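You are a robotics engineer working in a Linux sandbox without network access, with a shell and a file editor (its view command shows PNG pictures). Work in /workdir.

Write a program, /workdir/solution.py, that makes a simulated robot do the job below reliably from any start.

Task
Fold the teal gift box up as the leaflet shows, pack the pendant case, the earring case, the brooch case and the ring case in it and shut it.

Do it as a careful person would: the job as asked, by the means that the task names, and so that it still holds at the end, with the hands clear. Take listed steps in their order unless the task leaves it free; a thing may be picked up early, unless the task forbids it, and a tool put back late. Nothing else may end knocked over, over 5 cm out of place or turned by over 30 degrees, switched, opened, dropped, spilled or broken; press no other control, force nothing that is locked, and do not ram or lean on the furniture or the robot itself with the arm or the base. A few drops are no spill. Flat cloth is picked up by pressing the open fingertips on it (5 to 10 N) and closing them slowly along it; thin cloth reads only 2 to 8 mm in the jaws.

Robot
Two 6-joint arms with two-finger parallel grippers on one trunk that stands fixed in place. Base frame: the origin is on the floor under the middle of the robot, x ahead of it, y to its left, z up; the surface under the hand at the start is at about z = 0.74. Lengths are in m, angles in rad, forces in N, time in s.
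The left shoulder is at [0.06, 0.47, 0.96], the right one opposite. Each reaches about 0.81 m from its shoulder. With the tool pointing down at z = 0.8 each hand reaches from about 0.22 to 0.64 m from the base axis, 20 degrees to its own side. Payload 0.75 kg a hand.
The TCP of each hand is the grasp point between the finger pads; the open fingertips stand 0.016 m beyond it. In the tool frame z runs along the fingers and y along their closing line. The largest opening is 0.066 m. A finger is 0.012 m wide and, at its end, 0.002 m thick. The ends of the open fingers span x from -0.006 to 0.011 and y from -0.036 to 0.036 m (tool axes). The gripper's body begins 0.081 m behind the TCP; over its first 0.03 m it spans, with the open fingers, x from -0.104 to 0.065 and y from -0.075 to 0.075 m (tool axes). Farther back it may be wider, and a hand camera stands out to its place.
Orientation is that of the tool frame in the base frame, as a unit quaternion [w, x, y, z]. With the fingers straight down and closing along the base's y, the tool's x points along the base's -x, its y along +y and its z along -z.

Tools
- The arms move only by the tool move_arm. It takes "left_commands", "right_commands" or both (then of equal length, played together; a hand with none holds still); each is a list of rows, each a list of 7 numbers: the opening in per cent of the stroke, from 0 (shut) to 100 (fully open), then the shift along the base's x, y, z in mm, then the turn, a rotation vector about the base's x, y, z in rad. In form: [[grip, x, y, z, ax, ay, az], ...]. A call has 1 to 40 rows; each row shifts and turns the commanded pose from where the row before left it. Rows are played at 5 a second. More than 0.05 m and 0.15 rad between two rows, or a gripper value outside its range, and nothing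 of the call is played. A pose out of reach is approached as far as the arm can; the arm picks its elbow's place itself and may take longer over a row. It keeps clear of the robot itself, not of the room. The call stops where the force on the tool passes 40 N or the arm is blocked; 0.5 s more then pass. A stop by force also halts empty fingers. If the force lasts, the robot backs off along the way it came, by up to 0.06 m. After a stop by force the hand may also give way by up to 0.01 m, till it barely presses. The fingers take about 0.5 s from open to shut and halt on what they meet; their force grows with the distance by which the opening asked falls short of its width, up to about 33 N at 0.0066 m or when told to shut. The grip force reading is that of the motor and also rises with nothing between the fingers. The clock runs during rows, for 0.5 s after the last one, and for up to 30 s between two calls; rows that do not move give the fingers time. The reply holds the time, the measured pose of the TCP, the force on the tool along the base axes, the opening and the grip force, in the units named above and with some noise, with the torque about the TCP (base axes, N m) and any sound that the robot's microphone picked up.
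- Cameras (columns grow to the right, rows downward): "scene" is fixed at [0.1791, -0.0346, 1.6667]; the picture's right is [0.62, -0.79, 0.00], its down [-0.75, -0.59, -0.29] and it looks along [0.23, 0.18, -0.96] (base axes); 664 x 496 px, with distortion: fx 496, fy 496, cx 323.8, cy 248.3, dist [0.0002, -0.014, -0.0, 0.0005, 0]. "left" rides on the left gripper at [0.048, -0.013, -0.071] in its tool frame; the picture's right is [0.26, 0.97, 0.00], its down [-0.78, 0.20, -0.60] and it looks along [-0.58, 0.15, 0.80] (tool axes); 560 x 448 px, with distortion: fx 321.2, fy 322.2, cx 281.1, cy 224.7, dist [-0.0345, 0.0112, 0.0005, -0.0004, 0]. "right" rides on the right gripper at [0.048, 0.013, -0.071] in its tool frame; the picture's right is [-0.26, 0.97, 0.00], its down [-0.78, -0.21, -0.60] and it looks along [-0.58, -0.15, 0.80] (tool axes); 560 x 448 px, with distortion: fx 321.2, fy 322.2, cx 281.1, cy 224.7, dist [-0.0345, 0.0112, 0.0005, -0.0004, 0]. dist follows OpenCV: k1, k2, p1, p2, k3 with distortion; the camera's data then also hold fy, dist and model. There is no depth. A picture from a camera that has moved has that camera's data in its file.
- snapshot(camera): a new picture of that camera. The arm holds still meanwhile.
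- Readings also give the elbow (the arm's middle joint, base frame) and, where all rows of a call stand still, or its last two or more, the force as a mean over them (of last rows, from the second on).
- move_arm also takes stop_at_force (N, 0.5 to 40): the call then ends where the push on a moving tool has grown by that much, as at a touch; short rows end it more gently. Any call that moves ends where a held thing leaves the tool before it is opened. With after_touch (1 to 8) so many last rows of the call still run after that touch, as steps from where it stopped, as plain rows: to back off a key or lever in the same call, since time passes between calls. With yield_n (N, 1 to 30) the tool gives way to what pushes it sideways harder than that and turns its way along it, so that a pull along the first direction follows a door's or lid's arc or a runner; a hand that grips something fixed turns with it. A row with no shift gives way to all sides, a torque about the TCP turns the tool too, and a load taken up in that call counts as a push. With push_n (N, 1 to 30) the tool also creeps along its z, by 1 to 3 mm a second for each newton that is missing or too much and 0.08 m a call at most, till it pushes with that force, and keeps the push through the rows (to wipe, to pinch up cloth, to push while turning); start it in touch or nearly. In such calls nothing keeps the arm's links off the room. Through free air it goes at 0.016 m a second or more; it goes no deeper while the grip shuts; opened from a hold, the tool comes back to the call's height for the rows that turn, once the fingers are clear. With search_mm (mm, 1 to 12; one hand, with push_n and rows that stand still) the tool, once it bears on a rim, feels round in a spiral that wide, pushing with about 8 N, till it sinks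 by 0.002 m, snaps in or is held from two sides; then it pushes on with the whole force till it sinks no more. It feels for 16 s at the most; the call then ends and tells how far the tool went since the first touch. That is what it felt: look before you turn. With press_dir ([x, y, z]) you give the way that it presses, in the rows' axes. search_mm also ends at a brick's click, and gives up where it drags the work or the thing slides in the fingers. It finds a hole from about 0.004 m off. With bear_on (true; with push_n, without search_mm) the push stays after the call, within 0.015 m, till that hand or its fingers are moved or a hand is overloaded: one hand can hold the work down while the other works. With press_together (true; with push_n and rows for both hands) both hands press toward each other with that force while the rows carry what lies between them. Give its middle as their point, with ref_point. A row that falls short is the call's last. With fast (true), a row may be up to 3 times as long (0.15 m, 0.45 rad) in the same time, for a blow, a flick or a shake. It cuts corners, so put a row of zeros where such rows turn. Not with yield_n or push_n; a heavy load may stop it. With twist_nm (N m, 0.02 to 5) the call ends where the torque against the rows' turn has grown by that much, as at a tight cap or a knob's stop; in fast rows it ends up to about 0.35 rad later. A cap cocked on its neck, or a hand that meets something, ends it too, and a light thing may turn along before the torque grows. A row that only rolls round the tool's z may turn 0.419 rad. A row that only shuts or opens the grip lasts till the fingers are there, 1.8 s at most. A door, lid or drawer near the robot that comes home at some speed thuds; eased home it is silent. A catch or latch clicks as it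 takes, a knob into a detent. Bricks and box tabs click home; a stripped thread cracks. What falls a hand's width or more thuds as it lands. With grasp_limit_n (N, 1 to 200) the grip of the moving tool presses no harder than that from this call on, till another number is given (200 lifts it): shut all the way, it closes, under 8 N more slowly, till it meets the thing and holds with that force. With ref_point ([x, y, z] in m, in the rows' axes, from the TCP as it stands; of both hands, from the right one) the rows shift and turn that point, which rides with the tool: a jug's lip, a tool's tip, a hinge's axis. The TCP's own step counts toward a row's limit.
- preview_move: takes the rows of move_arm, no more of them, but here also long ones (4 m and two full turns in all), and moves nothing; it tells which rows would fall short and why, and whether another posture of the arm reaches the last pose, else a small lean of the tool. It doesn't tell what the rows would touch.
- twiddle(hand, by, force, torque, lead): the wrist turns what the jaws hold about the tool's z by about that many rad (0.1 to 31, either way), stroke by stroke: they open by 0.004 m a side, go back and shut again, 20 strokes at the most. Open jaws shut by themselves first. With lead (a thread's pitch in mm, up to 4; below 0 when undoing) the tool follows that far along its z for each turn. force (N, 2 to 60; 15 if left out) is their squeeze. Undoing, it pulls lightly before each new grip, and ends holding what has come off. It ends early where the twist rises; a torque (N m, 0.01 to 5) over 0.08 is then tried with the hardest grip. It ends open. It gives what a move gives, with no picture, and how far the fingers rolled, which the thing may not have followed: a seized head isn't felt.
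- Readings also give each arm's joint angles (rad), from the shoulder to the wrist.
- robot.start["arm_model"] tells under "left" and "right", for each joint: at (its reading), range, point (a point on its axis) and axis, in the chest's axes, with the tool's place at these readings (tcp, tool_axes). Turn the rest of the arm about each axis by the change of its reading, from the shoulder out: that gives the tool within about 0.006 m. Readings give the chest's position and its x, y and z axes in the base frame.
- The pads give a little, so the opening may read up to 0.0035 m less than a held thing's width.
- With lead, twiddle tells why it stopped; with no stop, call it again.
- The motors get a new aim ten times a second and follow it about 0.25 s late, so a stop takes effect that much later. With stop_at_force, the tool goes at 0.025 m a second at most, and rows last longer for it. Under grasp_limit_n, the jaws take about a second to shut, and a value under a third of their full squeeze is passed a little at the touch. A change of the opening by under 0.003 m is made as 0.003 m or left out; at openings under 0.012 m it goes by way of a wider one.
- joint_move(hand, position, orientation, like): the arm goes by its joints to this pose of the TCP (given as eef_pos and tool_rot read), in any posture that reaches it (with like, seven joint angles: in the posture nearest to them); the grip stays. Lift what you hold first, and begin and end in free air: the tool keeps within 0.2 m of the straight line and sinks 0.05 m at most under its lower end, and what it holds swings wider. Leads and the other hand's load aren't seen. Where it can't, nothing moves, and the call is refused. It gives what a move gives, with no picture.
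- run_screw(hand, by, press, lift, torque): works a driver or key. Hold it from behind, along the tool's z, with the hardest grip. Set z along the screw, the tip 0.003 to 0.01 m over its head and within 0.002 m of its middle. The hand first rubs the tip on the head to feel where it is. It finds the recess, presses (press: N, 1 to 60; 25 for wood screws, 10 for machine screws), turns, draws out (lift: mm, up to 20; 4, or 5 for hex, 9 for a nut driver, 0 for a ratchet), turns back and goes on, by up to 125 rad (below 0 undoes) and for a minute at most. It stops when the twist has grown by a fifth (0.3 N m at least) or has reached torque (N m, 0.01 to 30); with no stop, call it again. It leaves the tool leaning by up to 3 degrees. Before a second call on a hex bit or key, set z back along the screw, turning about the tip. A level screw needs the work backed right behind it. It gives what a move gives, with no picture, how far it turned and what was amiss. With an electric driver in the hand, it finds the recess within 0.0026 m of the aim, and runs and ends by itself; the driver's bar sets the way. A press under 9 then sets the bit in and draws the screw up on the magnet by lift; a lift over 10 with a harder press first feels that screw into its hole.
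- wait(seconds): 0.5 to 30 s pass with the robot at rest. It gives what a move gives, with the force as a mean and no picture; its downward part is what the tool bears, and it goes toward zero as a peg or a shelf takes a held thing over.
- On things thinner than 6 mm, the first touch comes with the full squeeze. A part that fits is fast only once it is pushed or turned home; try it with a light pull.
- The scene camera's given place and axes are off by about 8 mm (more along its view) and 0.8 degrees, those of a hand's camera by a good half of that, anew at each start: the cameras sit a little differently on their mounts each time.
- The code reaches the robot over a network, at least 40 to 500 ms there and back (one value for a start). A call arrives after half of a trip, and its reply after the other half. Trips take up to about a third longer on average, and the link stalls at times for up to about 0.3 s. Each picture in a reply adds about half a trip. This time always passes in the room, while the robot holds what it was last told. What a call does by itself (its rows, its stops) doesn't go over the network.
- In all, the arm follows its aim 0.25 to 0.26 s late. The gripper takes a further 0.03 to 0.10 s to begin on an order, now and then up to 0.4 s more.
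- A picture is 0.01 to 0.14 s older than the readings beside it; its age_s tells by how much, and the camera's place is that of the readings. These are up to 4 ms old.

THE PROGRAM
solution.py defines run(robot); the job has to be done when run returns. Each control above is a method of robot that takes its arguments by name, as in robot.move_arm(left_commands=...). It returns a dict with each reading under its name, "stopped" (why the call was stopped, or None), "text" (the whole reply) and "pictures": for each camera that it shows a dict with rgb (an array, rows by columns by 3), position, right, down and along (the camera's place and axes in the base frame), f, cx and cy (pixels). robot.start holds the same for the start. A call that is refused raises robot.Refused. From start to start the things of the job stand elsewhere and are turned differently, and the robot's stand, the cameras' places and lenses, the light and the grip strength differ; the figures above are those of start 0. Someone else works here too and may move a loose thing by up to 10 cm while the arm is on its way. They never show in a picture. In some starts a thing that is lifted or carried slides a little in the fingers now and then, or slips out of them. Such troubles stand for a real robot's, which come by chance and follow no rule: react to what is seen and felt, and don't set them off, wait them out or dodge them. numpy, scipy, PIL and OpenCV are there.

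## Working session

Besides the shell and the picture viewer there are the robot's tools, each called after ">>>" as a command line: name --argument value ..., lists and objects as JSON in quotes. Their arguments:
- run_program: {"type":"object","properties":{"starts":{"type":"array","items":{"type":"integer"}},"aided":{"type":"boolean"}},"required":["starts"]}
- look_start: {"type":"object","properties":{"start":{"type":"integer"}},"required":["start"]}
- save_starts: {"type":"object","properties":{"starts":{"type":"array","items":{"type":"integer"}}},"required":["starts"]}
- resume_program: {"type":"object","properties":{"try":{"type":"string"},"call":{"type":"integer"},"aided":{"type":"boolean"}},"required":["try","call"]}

Start 0 reads:
clock: 0.0
left_eef_pos: [0.3851, 0.2467, 0.9722]
left_tool_rot: [-0.005, 0.0, 1.0, 0.004]
left_ft_force: [-0.2, 0.3, 0.5]
left_ft_torque: [0.0, 0.01, 0.01]
left_gripper_width: 0.066
left_gripper_force: 0.0
left_joint angles: [0.602, 0.159, 0.0, 1.665, 0.0, 1.33, 0.6]
left_elbow: [0.148, 0.41, 1.2471]
right_eef_pos: [0.3363, -0.1109, 0.9938]
right_tool_rot: [-0.004, 0.0, 1.0, -0.006]
right_ft_force: [0.2, 0.4, 0.1]
right_ft_torque: [0.03, 0.0, 0.03]
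right_gripper_width: 0.066
right_gripper_force: 0.1
right_joint angles: [0.915, 0.344, 0.0, 1.323, 0.0, 1.491, 0.915]
right_elbow: [0.156, -0.345, 1.222]
chest position: [0.0001, -0.0001, 0.96]
chest axes: [[1.0, -0.0002, 0.0], [0.0002, 1.0, 0.0], [0.0, 0.0, 1.0]]
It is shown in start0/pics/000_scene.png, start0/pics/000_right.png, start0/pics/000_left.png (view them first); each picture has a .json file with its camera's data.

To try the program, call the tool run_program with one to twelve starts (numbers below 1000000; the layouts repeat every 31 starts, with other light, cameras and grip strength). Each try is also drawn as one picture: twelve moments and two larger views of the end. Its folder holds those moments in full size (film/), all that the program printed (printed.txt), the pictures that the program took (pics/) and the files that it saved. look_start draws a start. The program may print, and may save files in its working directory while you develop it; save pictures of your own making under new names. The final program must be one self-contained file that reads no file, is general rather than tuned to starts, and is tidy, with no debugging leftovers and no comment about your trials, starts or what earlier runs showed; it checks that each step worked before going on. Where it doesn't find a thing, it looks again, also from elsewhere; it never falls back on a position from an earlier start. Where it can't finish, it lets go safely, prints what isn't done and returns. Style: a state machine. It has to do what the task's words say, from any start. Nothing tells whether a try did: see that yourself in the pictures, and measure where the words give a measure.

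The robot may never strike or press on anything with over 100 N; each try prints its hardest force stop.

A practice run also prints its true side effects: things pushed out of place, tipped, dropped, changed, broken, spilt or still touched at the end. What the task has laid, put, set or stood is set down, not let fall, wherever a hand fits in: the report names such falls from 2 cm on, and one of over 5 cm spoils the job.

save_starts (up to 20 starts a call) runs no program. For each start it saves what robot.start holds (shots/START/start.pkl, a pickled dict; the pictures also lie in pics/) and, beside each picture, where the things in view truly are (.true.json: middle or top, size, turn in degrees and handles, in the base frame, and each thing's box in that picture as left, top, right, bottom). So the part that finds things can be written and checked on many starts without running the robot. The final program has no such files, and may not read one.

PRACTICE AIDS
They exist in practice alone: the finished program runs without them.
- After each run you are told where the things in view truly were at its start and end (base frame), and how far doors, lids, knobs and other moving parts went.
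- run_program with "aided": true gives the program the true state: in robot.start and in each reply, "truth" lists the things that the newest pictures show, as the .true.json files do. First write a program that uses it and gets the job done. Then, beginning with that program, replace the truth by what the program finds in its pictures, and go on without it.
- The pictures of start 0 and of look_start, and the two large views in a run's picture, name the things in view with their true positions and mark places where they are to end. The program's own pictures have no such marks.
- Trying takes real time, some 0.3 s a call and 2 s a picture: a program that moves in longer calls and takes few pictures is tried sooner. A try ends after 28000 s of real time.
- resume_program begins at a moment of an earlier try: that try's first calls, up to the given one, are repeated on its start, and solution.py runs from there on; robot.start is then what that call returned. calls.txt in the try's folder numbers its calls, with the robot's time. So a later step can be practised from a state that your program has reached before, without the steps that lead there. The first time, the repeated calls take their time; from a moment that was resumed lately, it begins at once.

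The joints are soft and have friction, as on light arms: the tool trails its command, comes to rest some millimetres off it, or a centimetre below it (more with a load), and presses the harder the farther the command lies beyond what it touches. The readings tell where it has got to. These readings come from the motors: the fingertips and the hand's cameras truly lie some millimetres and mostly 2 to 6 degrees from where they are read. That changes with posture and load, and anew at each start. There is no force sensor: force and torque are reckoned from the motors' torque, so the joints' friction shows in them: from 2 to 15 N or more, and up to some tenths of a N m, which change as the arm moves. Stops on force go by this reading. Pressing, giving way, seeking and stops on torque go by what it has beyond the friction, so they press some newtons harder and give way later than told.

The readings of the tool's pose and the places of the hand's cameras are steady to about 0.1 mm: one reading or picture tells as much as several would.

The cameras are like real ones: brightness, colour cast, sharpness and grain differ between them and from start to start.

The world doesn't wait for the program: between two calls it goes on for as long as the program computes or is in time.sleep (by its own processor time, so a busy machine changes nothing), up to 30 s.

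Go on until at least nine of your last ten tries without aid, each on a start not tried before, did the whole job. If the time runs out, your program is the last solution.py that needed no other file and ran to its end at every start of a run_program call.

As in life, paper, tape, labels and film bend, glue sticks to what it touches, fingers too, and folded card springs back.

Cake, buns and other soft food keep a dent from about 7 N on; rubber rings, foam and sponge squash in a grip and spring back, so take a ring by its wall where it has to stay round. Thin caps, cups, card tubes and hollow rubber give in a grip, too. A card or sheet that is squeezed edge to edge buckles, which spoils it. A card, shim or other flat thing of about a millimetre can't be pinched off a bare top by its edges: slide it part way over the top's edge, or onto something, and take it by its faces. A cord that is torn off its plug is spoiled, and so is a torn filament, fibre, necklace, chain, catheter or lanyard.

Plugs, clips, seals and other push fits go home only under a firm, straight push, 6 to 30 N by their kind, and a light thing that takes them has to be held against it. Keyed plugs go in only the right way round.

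```bash
cd /workdir; ls -laR . | head -50; cat start0/pics/*.json; nproc; free -g; python3 -V; pip list 2>/dev/null | head -80
```

```text
.:
total 16
drwxr-xr-x  4 agent agent 4096 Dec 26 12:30 .
drwxr-xr-x 22 root  root  4096 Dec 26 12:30 ..
drwxr-xr-x  2 agent agent 4096 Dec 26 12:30 pics
drwxr-xr-x  3 agent agent 4096 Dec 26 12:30 start0

./pics:
total 8
drwxr-xr-x 2 agent agent 4096 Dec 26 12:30 .
drwxr-xr-x 4 agent agent 4096 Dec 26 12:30 ..

./start0:
total 12
drwxr-xr-x 3 agent agent 4096 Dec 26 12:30 .
drwxr-xr-x 4 agent agent 4096 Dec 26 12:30 ..
drwxr-xr-x 2 agent agent 4096 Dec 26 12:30 pics

./start0/pics:
total 1172
drwxr-xr-x 2 agent agent   4096 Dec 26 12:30 .
drwxr-xr-x 3 agent agent   4096 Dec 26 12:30 ..
-rw-r--r-- 1 agent agent    276 Jan  1  1970 000_left.json
-rw-r--r-- 1 agent agent 372216 Jan  1  1970 000_left.png
-rw-r--r-- 1 agent agent    279 Jan  1  1970 000_right.json
-rw-r--r-- 1 agent agent 296341 Jan  1  1970 000_right.png
-rw-r--r-- 1 agent agent    274 Jan  1  1970 000_scene.json
-rw-r--r-- 1 agent agent 505808 Jan  1  1970 000_scene.png
{"position": [0.339, 0.2341, 1.0435], "right": [-0.2555, 0.9667, 0.0102], "down": [0.7824, 0.2006, 0.5896], "along": [0.5679, 0.1585, -0.8076], "f": 321.2, "cx": 281.1, "cy": 224.7, "fy": 322.2, "dist": [-0.0345, 0.0112, 0.0005, -0.0004, 0], "model": "radial", "age_s": 0.113}{"position": [0.2882, -0.0969, 1.065], "right": [0.2554, 0.9667, -0.0131], "down": [0.7817, -0.1985, 0.5911], "along": [0.5688, -0.1613, -0.8064], "f": 321.2, "cx": 281.1, "cy": 224.7, "fy": 322.2, "dist": [-0.0345, 0.0112, 0.0005, -0.0004, 0], "model": "radial", "age_s": 0.104}{"position": [0.1791, -0.0346, 1.6667], "right": [0.6163, -0.7875, 0.0], "down": [-0.7525, -0.5889, -0.2949], "along": [0.2322, 0.1817, -0.9555], "f": 496.0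, "cx": 323.8, "cy": 248.3, "fy": 496.0, "dist": [0.0002, -0.014, -0.0, 0.0005, 0], "model": "radial", "age_s": 0.109}2
               total        used        free      shared  buff/cache   available
Mem:               3           0           3           0           0           3
Swap:              0           0           0
Python 3.13.15
```

View /workdir/start0/pics/000_scene.png

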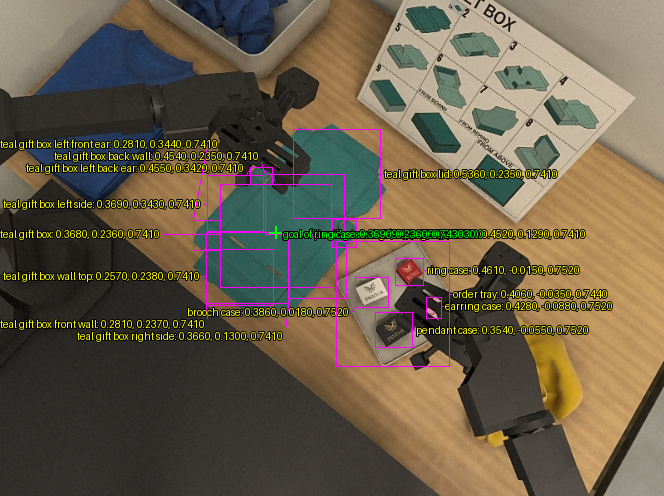

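View /workdir/start0/pics/000_right.png

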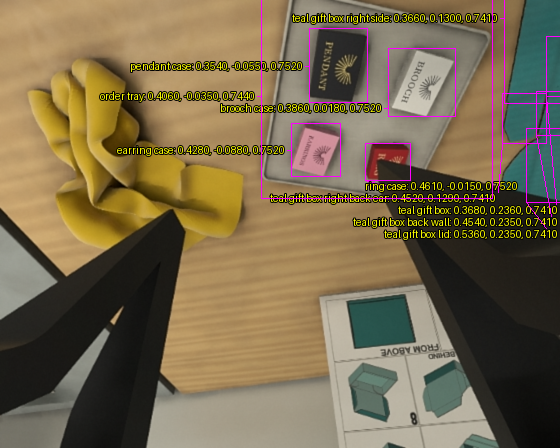

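View /workdir/start0/pics/000_left.png

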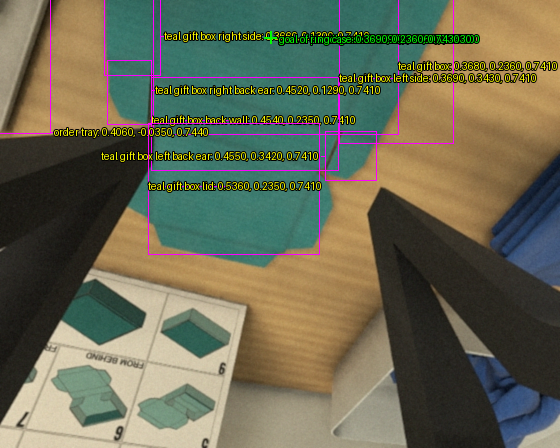

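>>> save_starts --starts '[0,1,2,3,4,5,6,7,8,9,10,11,12,13,14,15,16,17,18,19]'

```text
shots/0: start.pkl, pics/000_scene.true.json, pics/000_right.true.json, pics/000_left.true.json
shots/1: start.pkl, pics/000_scene.true.json, pics/000_right.true.json, pics/000_left.true.json
shots/2: start.pkl, pics/000_scene.true.json, pics/000_right.true.json, pics/000_left.true.json
shots/3: start.pkl, pics/000_scene.true.json, pics/000_right.true.json, pics/000_left.true.json
shots/4: start.pkl, pics/000_scene.true.json, pics/000_right.true.json, pics/000_left.true.json
shots/5: start.pkl, pics/000_scene.true.json, pics/000_right.true.json, pics/000_left.true.json
shots/6: start.pkl, pics/000_scene.true.json, pics/000_right.true.json, pics/000_left.true.json
shots/7: start.pkl, pics/000_scene.true.json, pics/000_right.true.json, pics/000_left.true.json
shots/8: start.pkl, pics/000_scene.true.json, pics/000_right.true.json, pics/000_left.true.json
shots/9: start.pkl, pics/000_scene.true.json, pics/000_right.true.json, pics/000_left.true.json
shots/10: start.pkl, pics/000_scene.true.json, pics/000_right.true.json, pics/000_left.true.json
shots/11: start.pkl, pics/000_scene.true.json, pics/000_right.true.json, pics/000_left.true.json
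shots/12: start.pkl, pics/000_scene.true.json, pics/000_right.true.json, pics/000_left.true.json
shots/13: start.pkl, pics/000_scene.true.json, pics/000_right.true.json, pics/000_left.true.json
shots/14: start.pkl, pics/000_scene.true.json, pics/000_right.true.json, pics/000_left.true.json
shots/15: start.pkl, pics/000_scene.true.json, pics/000_right.true.json, pics/000_left.true.json
shots/16: start.pkl, pics/000_scene.true.json, pics/000_right.true.json, pics/000_left.true.json
shots/17: start.pkl, pics/000_scene.true.json, pics/000_right.true.json, pics/000_left.true.json
shots/18: start.pkl, pics/000_scene.true.json, pics/000_right.true.json, pics/000_left.true.json
shots/19: start.pkl, pics/000_scene.true.json, pics/000_right.true.json, pics/000_left.true.json
```

```bash
cd /workdir; ls -R shots | head -40; python3 -c "
import numpy, scipy, cv2, PIL; print(numpy.__version__, scipy.__version__, cv2.__version__, PIL.__version__)"; python3 -c "import matplotlib; print(matplotlib.__version__)"; python3 -c "import mujoco"; which gcc g++
```

```text
shots:
0
1
10
11
12
13
14
15
16
17
18
19
2
3
4
5
6
7
8
9

shots/0:
pics
start.pkl

shots/0/pics:
000_left.json
000_left.png
000_left.true.json
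000_right.json
000_right.png
000_right.true.json
000_scene.json
000_scene.png
000_scene.true.json

shots/1:
pics
start.pkl
2.3.5 1.16.1 4.12.0 12.3.0Traceback (most recent call last):
  File "<string>", line 1, in <module>
    import matplotlib; print(matplotlib.__version__)
    ^^^^^^^^^^^^^^^^^
ModuleNotFoundError: No module named 'matplotlib'
which: no gcc in (/usr/local/sbin:/usr/local/bin:/usr/sbin:/usr/bin:/sbin:/bin)
which: no g++ in (/usr/local/sbin:/usr/local/bin:/usr/sbin:/usr/bin:/sbin:/bin)
```

>>> save_starts --starts '[20,21,22,23,24,25,26,27,28,29,30]'

```text
shots/20: start.pkl, pics/000_scene.true.json, pics/000_right.true.json, pics/000_left.true.json
shots/21: start.pkl, pics/000_scene.true.json, pics/000_right.true.json, pics/000_left.true.json
shots/22: start.pkl, pics/000_scene.true.json, pics/000_right.true.json, pics/000_left.true.json
shots/23: start.pkl, pics/000_scene.true.json, pics/000_right.true.json, pics/000_left.true.json
shots/24: start.pkl, pics/000_scene.true.json, pics/000_right.true.json, pics/000_left.true.json
shots/25: start.pkl, pics/000_scene.true.json, pics/000_right.true.json, pics/000_left.true.json
shots/26: start.pkl, pics/000_scene.true.json, pics/000_right.true.json, pics/000_left.true.json
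shots/27: start.pkl, pics/000_scene.true.json, pics/000_right.true.json, pics/000_left.true.json
shots/28: start.pkl, pics/000_scene.true.json, pics/000_right.true.json, pics/000_left.true.json
shots/29: start.pkl, pics/000_scene.true.json, pics/000_right.true.json, pics/000_left.true.json
shots/30: start.pkl, pics/000_scene.true.json, pics/000_right.true.json, pics/000_left.true.json
```

```bash
cd /workdir; cat shots/0/pics/000_scene.true.json; echo; python3 -c "
import pickle, numpy as np
s=pickle.load(open('shots/0/start.pkl','rb'))
for k,v in s.items():
    if k=='pictures':
        for c,p in v.items(): print(c,{kk:(vv.shape if hasattr(vv,'shape') and vv.ndim>1 else vv) for kk,vv in p.items()})
    else: print(k,repr(v))
"
```

```text
{"time_s": 0.0, "things": [{"name": "teal gift box", "centre": [0.368, 0.236, 0.741], "size": [0.173, 0.133, 0.003], "yaw": -91.0, "tilt": 0, "foot_top_z": [0.74, 0.743], "box": [220, 184, 331, 287]}, {"name": "pendant case", "centre": [0.354, -0.055, 0.752], "size": [0.054, 0.04, 0.017], "yaw": -20.0, "tilt": 0, "foot_top_z": [0.744, 0.761], "box": [375, 312, 412, 347]}, {"name": "teal gift box inside", "top": [0.369, 0.236, 0.743], "size": [0.146, 0.096], "yaw": -91.0}, {"name": "earring case", "centre": [0.428, -0.088, 0.752], "size": [0.046, 0.036, 0.017], "yaw": -30.0, "tilt": 0, "foot_top_z": [0.744, 0.761], "box": [426, 297, 441, 318]}, {"name": "brooch case", "centre": [0.386, 0.018, 0.752], "size": [0.05, 0.036, 0.017], "yaw": -27.0, "tilt": 0, "foot_top_z": [0.744, 0.761], "box": [355, 277, 388, 307]}, {"name": "ring case", "centre": [0.461, -0.015, 0.752], "size": [0.036, 0.036, 0.017], "yaw": -16.0, "tilt": 0, "foot_top_z": [0.744, 0.761], "box": [395, 258, 423, 285]}, {"name": "teal gift box back wall", "centre": [0.454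, 0.235, 0.741], "moves": "turns", "axis": [-0.01, -1.0, 0.0], "pivot": [0.434, 0.236, 0.741], "now": -0.0, "shut_open": [90.0, 0.0], "box": [265, 174, 344, 234]}, {"name": "teal gift box left side", "centre": [0.369, 0.343, 0.741], "moves": "turns", "axis": [1.0, -0.01, 0.0], "pivot": [0.369, 0.323, 0.741], "now": 0.0, "shut_open": [90.0, 0.0], "box": [207, 175, 263, 231]}, {"name": "teal gift box front wall", "centre": [0.281, 0.237, 0.741], "moves": "turns", "axis": [0.01, 1.0, 0.0], "pivot": [0.301, 0.237, 0.741], "now": -0.0, "shut_open": [90.0, 0.0], "box": [206, 232, 288, 303]}, {"name": "teal gift box right side", "centre": [0.366, 0.13, 0.741], "moves": "turns", "axis": [-1.0, 0.01, 0.0], "pivot": [0.367, 0.15, 0.741], "now": 0.0, "shut_open": [90.0, 0.0], "box": [289, 236, 346, 298]}, {"name": "teal gift box left back ear", "centre": [0.455, 0.342, 0.741], "handles": [[0.471, 0.333, 0.741]], "moves": "turns", "axis": [-0.01, -1.0, 0.0], "pivot": [0.432, 0.343, 0.741], "now": 0.0, "shut_open": [90.0, 0.0], "box": [250, 167, 272, 184]}, {"name": "teal gift box wall top", "centre": [0.257, 0.238, 0.741], "moves": "turns", "axis": [0.01, 1.0, 0.0], "pivot": [0.261, 0.238, 0.741], "now": -0.0, "shut_open": [90.0, 0.0], "box": [206, 249, 273, 305]}, {"name": "teal gift box right back ear", "centre": [0.452, 0.129, 0.741], "handles": [[0.469, 0.133, 0.741]], "moves": "turns", "axis": [-0.01, -1.0, 0.0], "pivot": [0.43, 0.128, 0.741], "now": 0.0, "shut_open": [90.0, 0.0], "box": [332, 219, 356, 247]}, {"name": "order tray", "centre": [0.406, -0.035, 0.744], "size": [0.18, 0.18, 0.009], "yaw": -24.0, "tilt": 0, "foot_top_z": [0.74, 0.749], "box": [336, 241, 449, 366]}, {"name": "teal gift box left front ear", "centre": [0.281, 0.344, 0.741], "handles": [[0.262, 0.336, 0.741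]], "moves": "turns", "axis": [0.01, 1.0, 0.0], "pivot": [0.306, 0.344, 0.741], "now": -0.0, "shut_open": [90.0, 0.0], "box": [193, 220, 220, 250]}, {"name": "teal gift box lid", "centre": [0.536, 0.235, 0.741], "moves": "turns", "axis": [-0.01, -1.0, 0.0], "pivot": [0.474, 0.235, 0.741], "now": -0.0, "shut_open": [90.0, 0.0], "box": [293, 129, 380, 218]}]}
stopped None
text 'clock: 0.0\nleft_eef_pos: [0.3851, 0.2467, 0.9722]\nleft_tool_rot: [-0.005, 0.0, 1.0, 0.004]\nleft_ft_force: [-0.2, 0.3, 0.5]\nleft_ft_torque: [0.0, 0.01, 0.01]\nleft_gripper_width: 0.066\nleft_gripper_force: 0.0\nleft_joint angles: [0.602, 0.159, 0.0, 1.665, 0.0, 1.33, 0.6]\nleft_elbow: [0.148, 0.41, 1.2471]\nright_eef_pos: [0.3363, -0.1109, 0.9938]\nright_tool_rot: [-0.004, 0.0, 1.0, -0.006]\nright_ft_force: [0.2, 0.4, 0.1]\nright_ft_torque: [0.03, 0.0, 0.03]\nright_gripper_width: 0.066\nright_gripper_force: 0.1\nright_joint angles: [0.915, 0.344, 0.0, 1.323, 0.0, 1.491, 0.915]\nright_elbow: [0.156, -0.345, 1.222]\nchest position: [0.0001, -0.0001, 0.96]\nchest axes: [[1.0, -0.0002, 0.0], [0.0002, 1.0, 0.0], [0.0, 0.0, 1.0]]'
clock 0.0
left_eef_pos [0.3851, 0.2467, 0.9722]
left_tool_rot [-0.005, 0.0, 1.0, 0.004]
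left_ft_force [-0.2, 0.3, 0.5]
left_ft_torque [0.0, 0.01, 0.01]
left_gripper_width 0.066
left_gripper_force 0.0
left_joint angles [0.602, 0.159, 0.0, 1.665, 0.0, 1.33, 0.6]
left_elbow [0.148, 0.41, 1.2471]
right_eef_pos [0.3363, -0.1109, 0.9938]
right_tool_rot [-0.004, 0.0, 1.0, -0.006]
right_ft_force [0.2, 0.4, 0.1]
right_ft_torque [0.03, 0.0, 0.03]
right_gripper_width 0.066
right_gripper_force 0.1
right_joint angles [0.915, 0.344, 0.0, 1.323, 0.0, 1.491, 0.915]
right_elbow [0.156, -0.345, 1.222]
chest position [0.0001, -0.0001, 0.96]
chest axes [[1.0, -0.0002, 0.0], [0.0002, 1.0, 0.0], [0.0, 0.0, 1.0]]
scene {'position': array([ 0.1791, -0.0346,  1.6667]), 'right': array([ 0.6163, -0.7875,  0.    ]), 'down': array([-0.7525, -0.5889, -0.2949]), 'along': array([ 0.2322,  0.1817, -0.9555]), 'f': 496.0, 'cx': 323.8, 'cy': 248.3, 'fy': 496.0, 'dist': array([ 0.0002, -0.014 , -0.    ,  0.0005,  0.    ]), 'model': 'radial', 'age_s': 0.109, 'rgb': (496, 664, 3)}
right {'position': array([ 0.2882, -0.0969,  1.065 ]), 'right': array([ 0.2554,  0.9667, -0.0131]), 'down': array([ 0.7817, -0.1985,  0.5911]), 'along': array([ 0.5688, -0.1613, -0.8064]), 'f': 321.2, 'cx': 281.1, 'cy': 224.7, 'fy': 322.2, 'dist': array([-0.0345,  0.0112,  0.0005, -0.0004,  0.    ]), 'model': 'radial', 'age_s': 0.104, 'rgb': (448, 560, 3)}
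left {'position': array([0.339 , 0.2341, 1.0435]), 'right': array([-0.2555,  0.9667,  0.0102]), 'down': array([0.7824, 0.2006, 0.5896]), 'along': array([ 0.5679,  0.1585, -0.8076]), 'f': 321.2, 'cx': 281.1, 'cy': 224.7, 'fy': 322.2, 'dist': array([-0.0345,  0.0112,  0.0005, -0.0004,  0.    ]), 'model': 'radial', 'age_s': 0.113, 'rgb': (448, 560, 3)}
arm_model {'left': {'at': [0.60161, 0.15865, 0.0, 1.66435, 0.0, 1.33064, 0.60039], 'range': [[-3.05433, 3.05433], [-1.81514, 1.22173], [0.0, 0.0], [0.03491, 3.10669], [-3.05433, 3.05433], [-1.8326, 2.19911], [-3.05433, 3.05433]], 'point': [[0.06, 0.47, -0.0481], [0.06, 0.47, 0.0], [0.06, 0.47, 0.0], [0.1475, 0.4099, 0.2868], [0.3072, 0.3003, 0.2369], [0.387, 0.2455, 0.212], [0.386, 0.2462, 0.1072]], 'axis': [[0.0, 0.0, -1.0], [0.566, 0.8244, 0.0], [0.0, 0.0, 0.0], [0.566, 0.8244, 0.0], [-0.7983, 0.5481, 0.2495], [0.566, 0.8244, 0.0001], [0.0099, -0.0069, 0.9999]], 'slides': [False, False, False, False, False, False, False], 'tcp': [0.3851, 0.2468, 0.0122], 'tool_axes': [[-1.0, 0.0005, 0.0091], [0.0006, 1.0, 0.0069], [-0.0091, 0.0069, -0.9999]]}, 'right': {'at': [0.91525, 0.34418, 0.0, 1.32226, -0.00017, 1.48981, 0.9142], 'range': [[-3.05433, 3.05433], [-1.81514, 1.22173], [0.0, 0.0], [0.03491, 3.10669], [-3.05433, 3.05433], [-1.8326, 2.19911], [-3.05433, 3.05433]], 'point': [[0.06, -0.47, -0.048], [0.06, -0.47, 0.0], [0.06, -0.47, 0.0], [0.1559, -0.3453, 0.2623], [0.2772, -0.1875, 0.2432], [0.3379, -0.1086, 0.2337], [0.337, -0.1098, 0.1289]], 'axis': [[0.0, 0.0, 1.0], [-0.7927, 0.6096, 0.0], [0.0, 0.0, 0.0], [-0.7927, 0.6096, 0.0], [0.6068, 0.7891, -0.0955], [-0.7927, 0.6096, -0.0001], [-0.0089, -0.0117, -0.9999]], 'slides': [False, False, False, False, False, False, False], 'tcp': [0.3362, -0.1109, 0.034], 'tool_axes': [[-1.0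, -0.0002, 0.0081], [-0.0003, 0.9999, -0.0117], [-0.0081, -0.0117, -0.9999]]}}
```

View /workdir/shots/0/pics/000_scene.png

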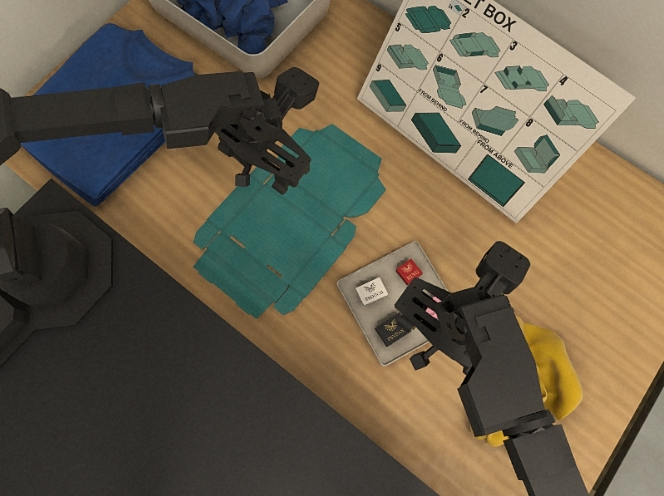

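```bash
cd /workdir; mkdir -p v; python3 -c "
import cv2, numpy as np
for k in range(0,31,12):
    ims=[]
    for i in range(k,k+12):
        if i<31:
            im=cv2.imread(f'shots/{i}/pics/000_scene.png'); im=cv2.resize(im,(498,372),interpolation=cv2.INTER_AREA); cv2.putText(im,str(i),(5,25),0,0.9,(0,255,255),2)
        else: im=np.zeros((372,498,3),np.uint8)
        ims.append(im)
    cv2.imwrite(f'v/m{k}.png',np.vstack([np.hstack(ims[r*4:r*4+4]) for r in range(3)]))
"
python3 - <<'E'
import json,glob
for i in range(31):
    T={}
    for c in ('scene','left','right'):
        for t in json.load(open(f'/workdir/shots/{i}/pics/000_{c}.true.json'))['things']: T[t['name']]=t
    b=T['teal gift box']; tr=T.get('order tray',{})
    print(i,b['centre'],b['size'],b['yaw'],T.get('teal gift box inside',{}).get('size'),'tray',tr.get('centre'),tr.get('size'),tr.get('yaw'))
    print('      ',[(n[:3],T[n]['size'],T[n]['yaw']) for n in T if n.endswith('case')], [n for n in T if not n.endswith('case') and not n.startswith('teal') and n!='order tray'])
E
```

```text
0 [0.368, 0.236, 0.741] [0.173, 0.133, 0.003] -91.0 [0.146, 0.096] tray [0.406, -0.035, 0.744] [0.18, 0.18, 0.009] -24.0
       [('pen', [0.054, 0.04, 0.017], -20.0), ('ear', [0.046, 0.036, 0.017], -30.0), ('bro', [0.05, 0.036, 0.017], -27.0), ('rin', [0.036, 0.036, 0.017], -16.0)] []
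1 [0.368, 0.103, 0.741] [0.173, 0.133, 0.003] -71.0 [0.146, 0.096] tray [0.42, -0.176, 0.744] [0.18, 0.18, 0.009] 21.0
       [('pen', [0.054, 0.04, 0.017], 25.0), ('ear', [0.046, 0.036, 0.017], 15.0), ('bro', [0.05, 0.036, 0.017], 18.0), ('rin', [0.036, 0.036, 0.017], 29.0)] []
2 [0.445, 0.179, 0.741] [0.173, 0.133, 0.003] -28.0 [0.146, 0.096] tray [0.397, -0.151, 0.744] [0.18, 0.18, 0.009] -76.0
       [('pen', [0.054, 0.04, 0.017], -72.0), ('ear', [0.046, 0.036, 0.017], -82.0), ('bro', [0.05, 0.036, 0.017], -79.0), ('rin', [0.036, 0.036, 0.017], -68.0)] []
3 [0.394, 0.234, 0.741] [0.173, 0.133, 0.003] -92.0 [0.146, 0.096] tray None None None
       [('pen', [0.054, 0.04, 0.017], 174.0), ('ear', [0.046, 0.036, 0.017], 164.0), ('bro', [0.05, 0.036, 0.017], 167.0), ('rin', [0.036, 0.036, 0.017], 178.0)] []
4 [0.324, 0.234, 0.741] [0.173, 0.133, 0.003] -65.0 [0.146, 0.096] tray [0.351, -0.032, 0.744] [0.18, 0.18, 0.009] -89.0
       [('pen', [0.054, 0.04, 0.017], -85.0), ('ear', [0.046, 0.036, 0.017], -95.0), ('bro', [0.05, 0.036, 0.017], -92.0), ('rin', [0.036, 0.036, 0.017], -81.0)] []
5 [0.387, 0.282, 0.741] [0.173, 0.133, 0.003] -70.0 [0.146, 0.096] tray [0.418, -0.06, 0.744] [0.18, 0.18, 0.009] 0.0
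       [('pen', [0.054, 0.04, 0.017], 4.0), ('ear', [0.046, 0.036, 0.017], -6.0), ('bro', [0.05, 0.036, 0.017], -3.0), ('rin', [0.036, 0.036, 0.017], 8.0)] []
6 [0.304, 0.177, 0.741] [0.173, 0.133, 0.003] -91.0 [0.146, 0.096] tray None None None
       [('pen', [0.054, 0.04, 0.017], 12.0), ('ear', [0.046, 0.036, 0.017], 2.0), ('bro', [0.05, 0.036, 0.017], 5.0), ('rin', [0.036, 0.036, 0.017], 16.0)] []
7 [0.387, 0.136, 0.741] [0.173, 0.133, 0.003] -75.0 [0.146, 0.096] tray [0.365, -0.126, 0.744] [0.18, 0.18, 0.009] 127.0
       [('pen', [0.054, 0.04, 0.017], 131.0), ('ear', [0.046, 0.036, 0.017], 121.0), ('bro', [0.05, 0.036, 0.017], 124.0), ('rin', [0.036, 0.036, 0.017], 135.0)] []
8 [0.439, 0.128, 0.741] [0.173, 0.133, 0.003] -56.0 [0.146, 0.096] tray [0.425, -0.17, 0.744] [0.18, 0.18, 0.009] 88.0
       [('pen', [0.054, 0.04, 0.017], 92.0), ('ear', [0.046, 0.036, 0.017], 82.0), ('bro', [0.05, 0.036, 0.017], 85.0), ('rin', [0.036, 0.036, 0.017], 96.0)] []
9 [0.398, 0.057, 0.741] [0.173, 0.133, 0.003] 7.0 [0.146, 0.096] tray [0.337, -0.21, 0.744] [0.18, 0.18, 0.009] -80.0
       [('pen', [0.054, 0.04, 0.017], -76.0), ('ear', [0.046, 0.036, 0.017], -86.0), ('bro', [0.05, 0.036, 0.017], -83.0), ('rin', [0.036, 0.036, 0.017], -72.0)] ['polishing cloth']
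10 [0.371, 0.162, 0.741] [0.173, 0.133, 0.003] -86.0 [0.146, 0.096] tray None None None
       [('pen', [0.054, 0.04, 0.017], -21.0), ('ear', [0.046, 0.036, 0.017], -31.0), ('bro', [0.05, 0.036, 0.017], -28.0), ('rin', [0.036, 0.036, 0.017], -17.0)] []
11 [0.374, 0.157, 0.741] [0.173, 0.133, 0.003] -64.0 [0.146, 0.096] tray [0.507, -0.163, 0.744] [0.18, 0.18, 0.009] 173.0
       [('pen', [0.054, 0.04, 0.017], 177.0), ('ear', [0.046, 0.036, 0.017], 167.0), ('bro', [0.05, 0.036, 0.017], 170.0), ('rin', [0.036, 0.036, 0.017], -179.0)] []
12 [0.38, 0.149, 0.741] [0.173, 0.133, 0.003] 180.0 [0.146, 0.096] tray [0.44, -0.205, 0.744] [0.18, 0.18, 0.009] -90.0
       [('pen', [0.054, 0.04, 0.017], -86.0), ('ear', [0.046, 0.036, 0.017], -96.0), ('bro', [0.05, 0.036, 0.017], -93.0), ('rin', [0.036, 0.036, 0.017], -82.0)] []
13 [0.336, 0.17, 0.741] [0.173, 0.133, 0.003] -108.0 [0.146, 0.096] tray [0.356, -0.162, 0.744] [0.18, 0.18, 0.009] -93.0
       [('pen', [0.054, 0.04, 0.017], -89.0), ('ear', [0.046, 0.036, 0.017], -99.0), ('bro', [0.05, 0.036, 0.017], -96.0), ('rin', [0.036, 0.036, 0.017], -85.0)] ['polishing cloth']
14 [0.374, 0.113, 0.741] [0.173, 0.133, 0.003] -55.0 [0.146, 0.096] tray [0.451, -0.193, 0.744] [0.18, 0.18, 0.009] 2.0
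       [('pen', [0.054, 0.04, 0.017], 6.0), ('ear', [0.046, 0.036, 0.017], -4.0), ('bro', [0.05, 0.036, 0.017], -1.0), ('rin', [0.036, 0.036, 0.017], 10.0)] ['polishing cloth']
15 [0.412, 0.069, 0.741] [0.173, 0.133, 0.003] 32.0 [0.146, 0.096] tray [0.448, -0.262, 0.744] [0.18, 0.18, 0.009] -87.0
       [('pen', [0.054, 0.04, 0.017], -83.0), ('ear', [0.046, 0.036, 0.017], -93.0), ('bro', [0.05, 0.036, 0.017], -90.0), ('rin', [0.036, 0.036, 0.017], -79.0)] []
16 [0.366, 0.123, 0.741] [0.173, 0.133, 0.003] -77.0 [0.146, 0.096] tray [0.377, -0.119, 0.744] [0.18, 0.18, 0.009] -83.0
       [('pen', [0.054, 0.04, 0.017], -79.0), ('ear', [0.046, 0.036, 0.017], -89.0), ('bro', [0.05, 0.036, 0.017], -86.0), ('rin', [0.036, 0.036, 0.017], -75.0)] ['polishing cloth']
17 [0.425, 0.204, 0.741] [0.173, 0.133, 0.003] -82.0 [0.146, 0.096] tray [0.47, -0.096, 0.744] [0.18, 0.18, 0.009] 17.0
       [('pen', [0.054, 0.04, 0.017], 21.0), ('ear', [0.046, 0.036, 0.017], 11.0), ('bro', [0.05, 0.036, 0.017], 14.0), ('rin', [0.036, 0.036, 0.017], 25.0)] []
18 [0.462, 0.254, 0.741] [0.173, 0.133, 0.003] -84.0 [0.146, 0.096] tray [0.392, -0.04, 0.744] [0.18, 0.18, 0.009] 162.0
       [('pen', [0.054, 0.04, 0.017], 166.0), ('ear', [0.046, 0.036, 0.017], 156.0), ('bro', [0.05, 0.036, 0.017], 159.0), ('rin', [0.036, 0.036, 0.017], 170.0)] []
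19 [0.336, 0.251, 0.741] [0.173, 0.133, 0.003] -78.0 [0.146, 0.096] tray [0.356, -0.04, 0.744] [0.18, 0.18, 0.009] -145.0
       [('pen', [0.054, 0.04, 0.017], -141.0), ('ear', [0.046, 0.036, 0.017], -151.0), ('bro', [0.05, 0.036, 0.017], -148.0), ('rin', [0.036, 0.036, 0.017], -137.0)] []
20 [0.369, 0.141, 0.741] [0.173, 0.133, 0.003] -85.0 [0.146, 0.096] tray [0.335, -0.114, 0.744] [0.18, 0.18, 0.009] 71.0
       [('pen', [0.054, 0.04, 0.017], 75.0), ('ear', [0.046, 0.036, 0.017], 65.0), ('bro', [0.05, 0.036, 0.017], 68.0), ('rin', [0.036, 0.036, 0.017], 79.0)] []
21 [0.378, 0.123, 0.741] [0.173, 0.133, 0.003] -117.0 [0.146, 0.096] tray [0.517, -0.188, 0.744] [0.18, 0.18, 0.009] 165.0
       [('pen', [0.054, 0.04, 0.017], 169.0), ('ear', [0.046, 0.036, 0.017], 159.0), ('bro', [0.05, 0.036, 0.017], 162.0), ('rin', [0.036, 0.036, 0.017], 173.0)] ['polishing cloth']
22 [0.454, 0.251, 0.741] [0.173, 0.133, 0.003] 3.0 [0.146, 0.096] tray [0.388, -0.053, 0.744] [0.18, 0.18, 0.009] -82.0
       [('pen', [0.054, 0.04, 0.017], -78.0), ('ear', [0.046, 0.036, 0.017], -88.0), ('bro', [0.05, 0.036, 0.017], -85.0), ('rin', [0.036, 0.036, 0.017], -74.0)] []
23 [0.402, 0.128, 0.741] [0.173, 0.133, 0.003] -123.0 [0.146, 0.096] tray [0.457, -0.205, 0.744] [0.18, 0.18, 0.009] -93.0
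       [('pen', [0.054, 0.04, 0.017], -89.0), ('ear', [0.046, 0.036, 0.017], -99.0), ('bro', [0.05, 0.036, 0.017], -96.0), ('rin', [0.036, 0.036, 0.017], -85.0)] []
24 [0.387, 0.109, 0.741] [0.173, 0.133, 0.003] -9.0 [0.146, 0.096] tray [0.428, -0.163, 0.744] [0.18, 0.18, 0.009] -85.0
       [('pen', [0.054, 0.04, 0.017], -81.0), ('ear', [0.046, 0.036, 0.017], -91.0), ('bro', [0.05, 0.036, 0.017], -88.0), ('rin', [0.036, 0.036, 0.017], -77.0)] ['polishing cloth']
25 [0.345, 0.156, 0.741] [0.173, 0.133, 0.003] -69.0 [0.146, 0.096] tray [0.436, -0.124, 0.744] [0.18, 0.18, 0.009] -158.0
       [('pen', [0.054, 0.04, 0.017], -154.0), ('ear', [0.046, 0.036, 0.017], -164.0), ('bro', [0.05, 0.036, 0.017], -161.0), ('rin', [0.036, 0.036, 0.017], -150.0)] []
26 [0.353, 0.188, 0.741] [0.173, 0.133, 0.003] -70.0 [0.146, 0.096] tray None None None
       [('pen', [0.054, 0.04, 0.017], -77.0), ('ear', [0.046, 0.036, 0.017], -87.0), ('bro', [0.05, 0.036, 0.017], -84.0), ('rin', [0.036, 0.036, 0.017], -73.0)] []
27 [0.335, 0.157, 0.741] [0.173, 0.133, 0.003] -68.0 [0.146, 0.096] tray [0.385, -0.126, 0.744] [0.18, 0.18, 0.009] 166.0
       [('pen', [0.054, 0.04, 0.017], 170.0), ('ear', [0.046, 0.036, 0.017], 160.0), ('bro', [0.05, 0.036, 0.017], 163.0), ('rin', [0.036, 0.036, 0.017], 174.0)] []
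28 [0.427, 0.132, 0.741] [0.173, 0.133, 0.003] -65.0 [0.146, 0.096] tray None None None
       [('pen', [0.054, 0.04, 0.017], 93.0), ('ear', [0.046, 0.036, 0.017], 83.0), ('bro', [0.05, 0.036, 0.017], 86.0), ('rin', [0.036, 0.036, 0.017], 97.0)] []
29 [0.405, 0.148, 0.741] [0.173, 0.133, 0.003] -66.0 [0.146, 0.096] tray [0.447, -0.159, 0.744] [0.18, 0.18, 0.009] -84.0
       [('pen', [0.054, 0.04, 0.017], -80.0), ('ear', [0.046, 0.036, 0.017], -90.0), ('bro', [0.05, 0.036, 0.017], -87.0), ('rin', [0.036, 0.036, 0.017], -76.0)] []
30 [0.321, 0.227, 0.741] [0.173, 0.133, 0.003] -96.0 [0.146, 0.096] tray None None None
       [('pen', [0.054, 0.04, 0.017], -72.0), ('ear', [0.046, 0.036, 0.017], -82.0), ('bro', [0.05, 0.036, 0.017], -79.0), ('rin', [0.036, 0.036, 0.017], -68.0)] []
```

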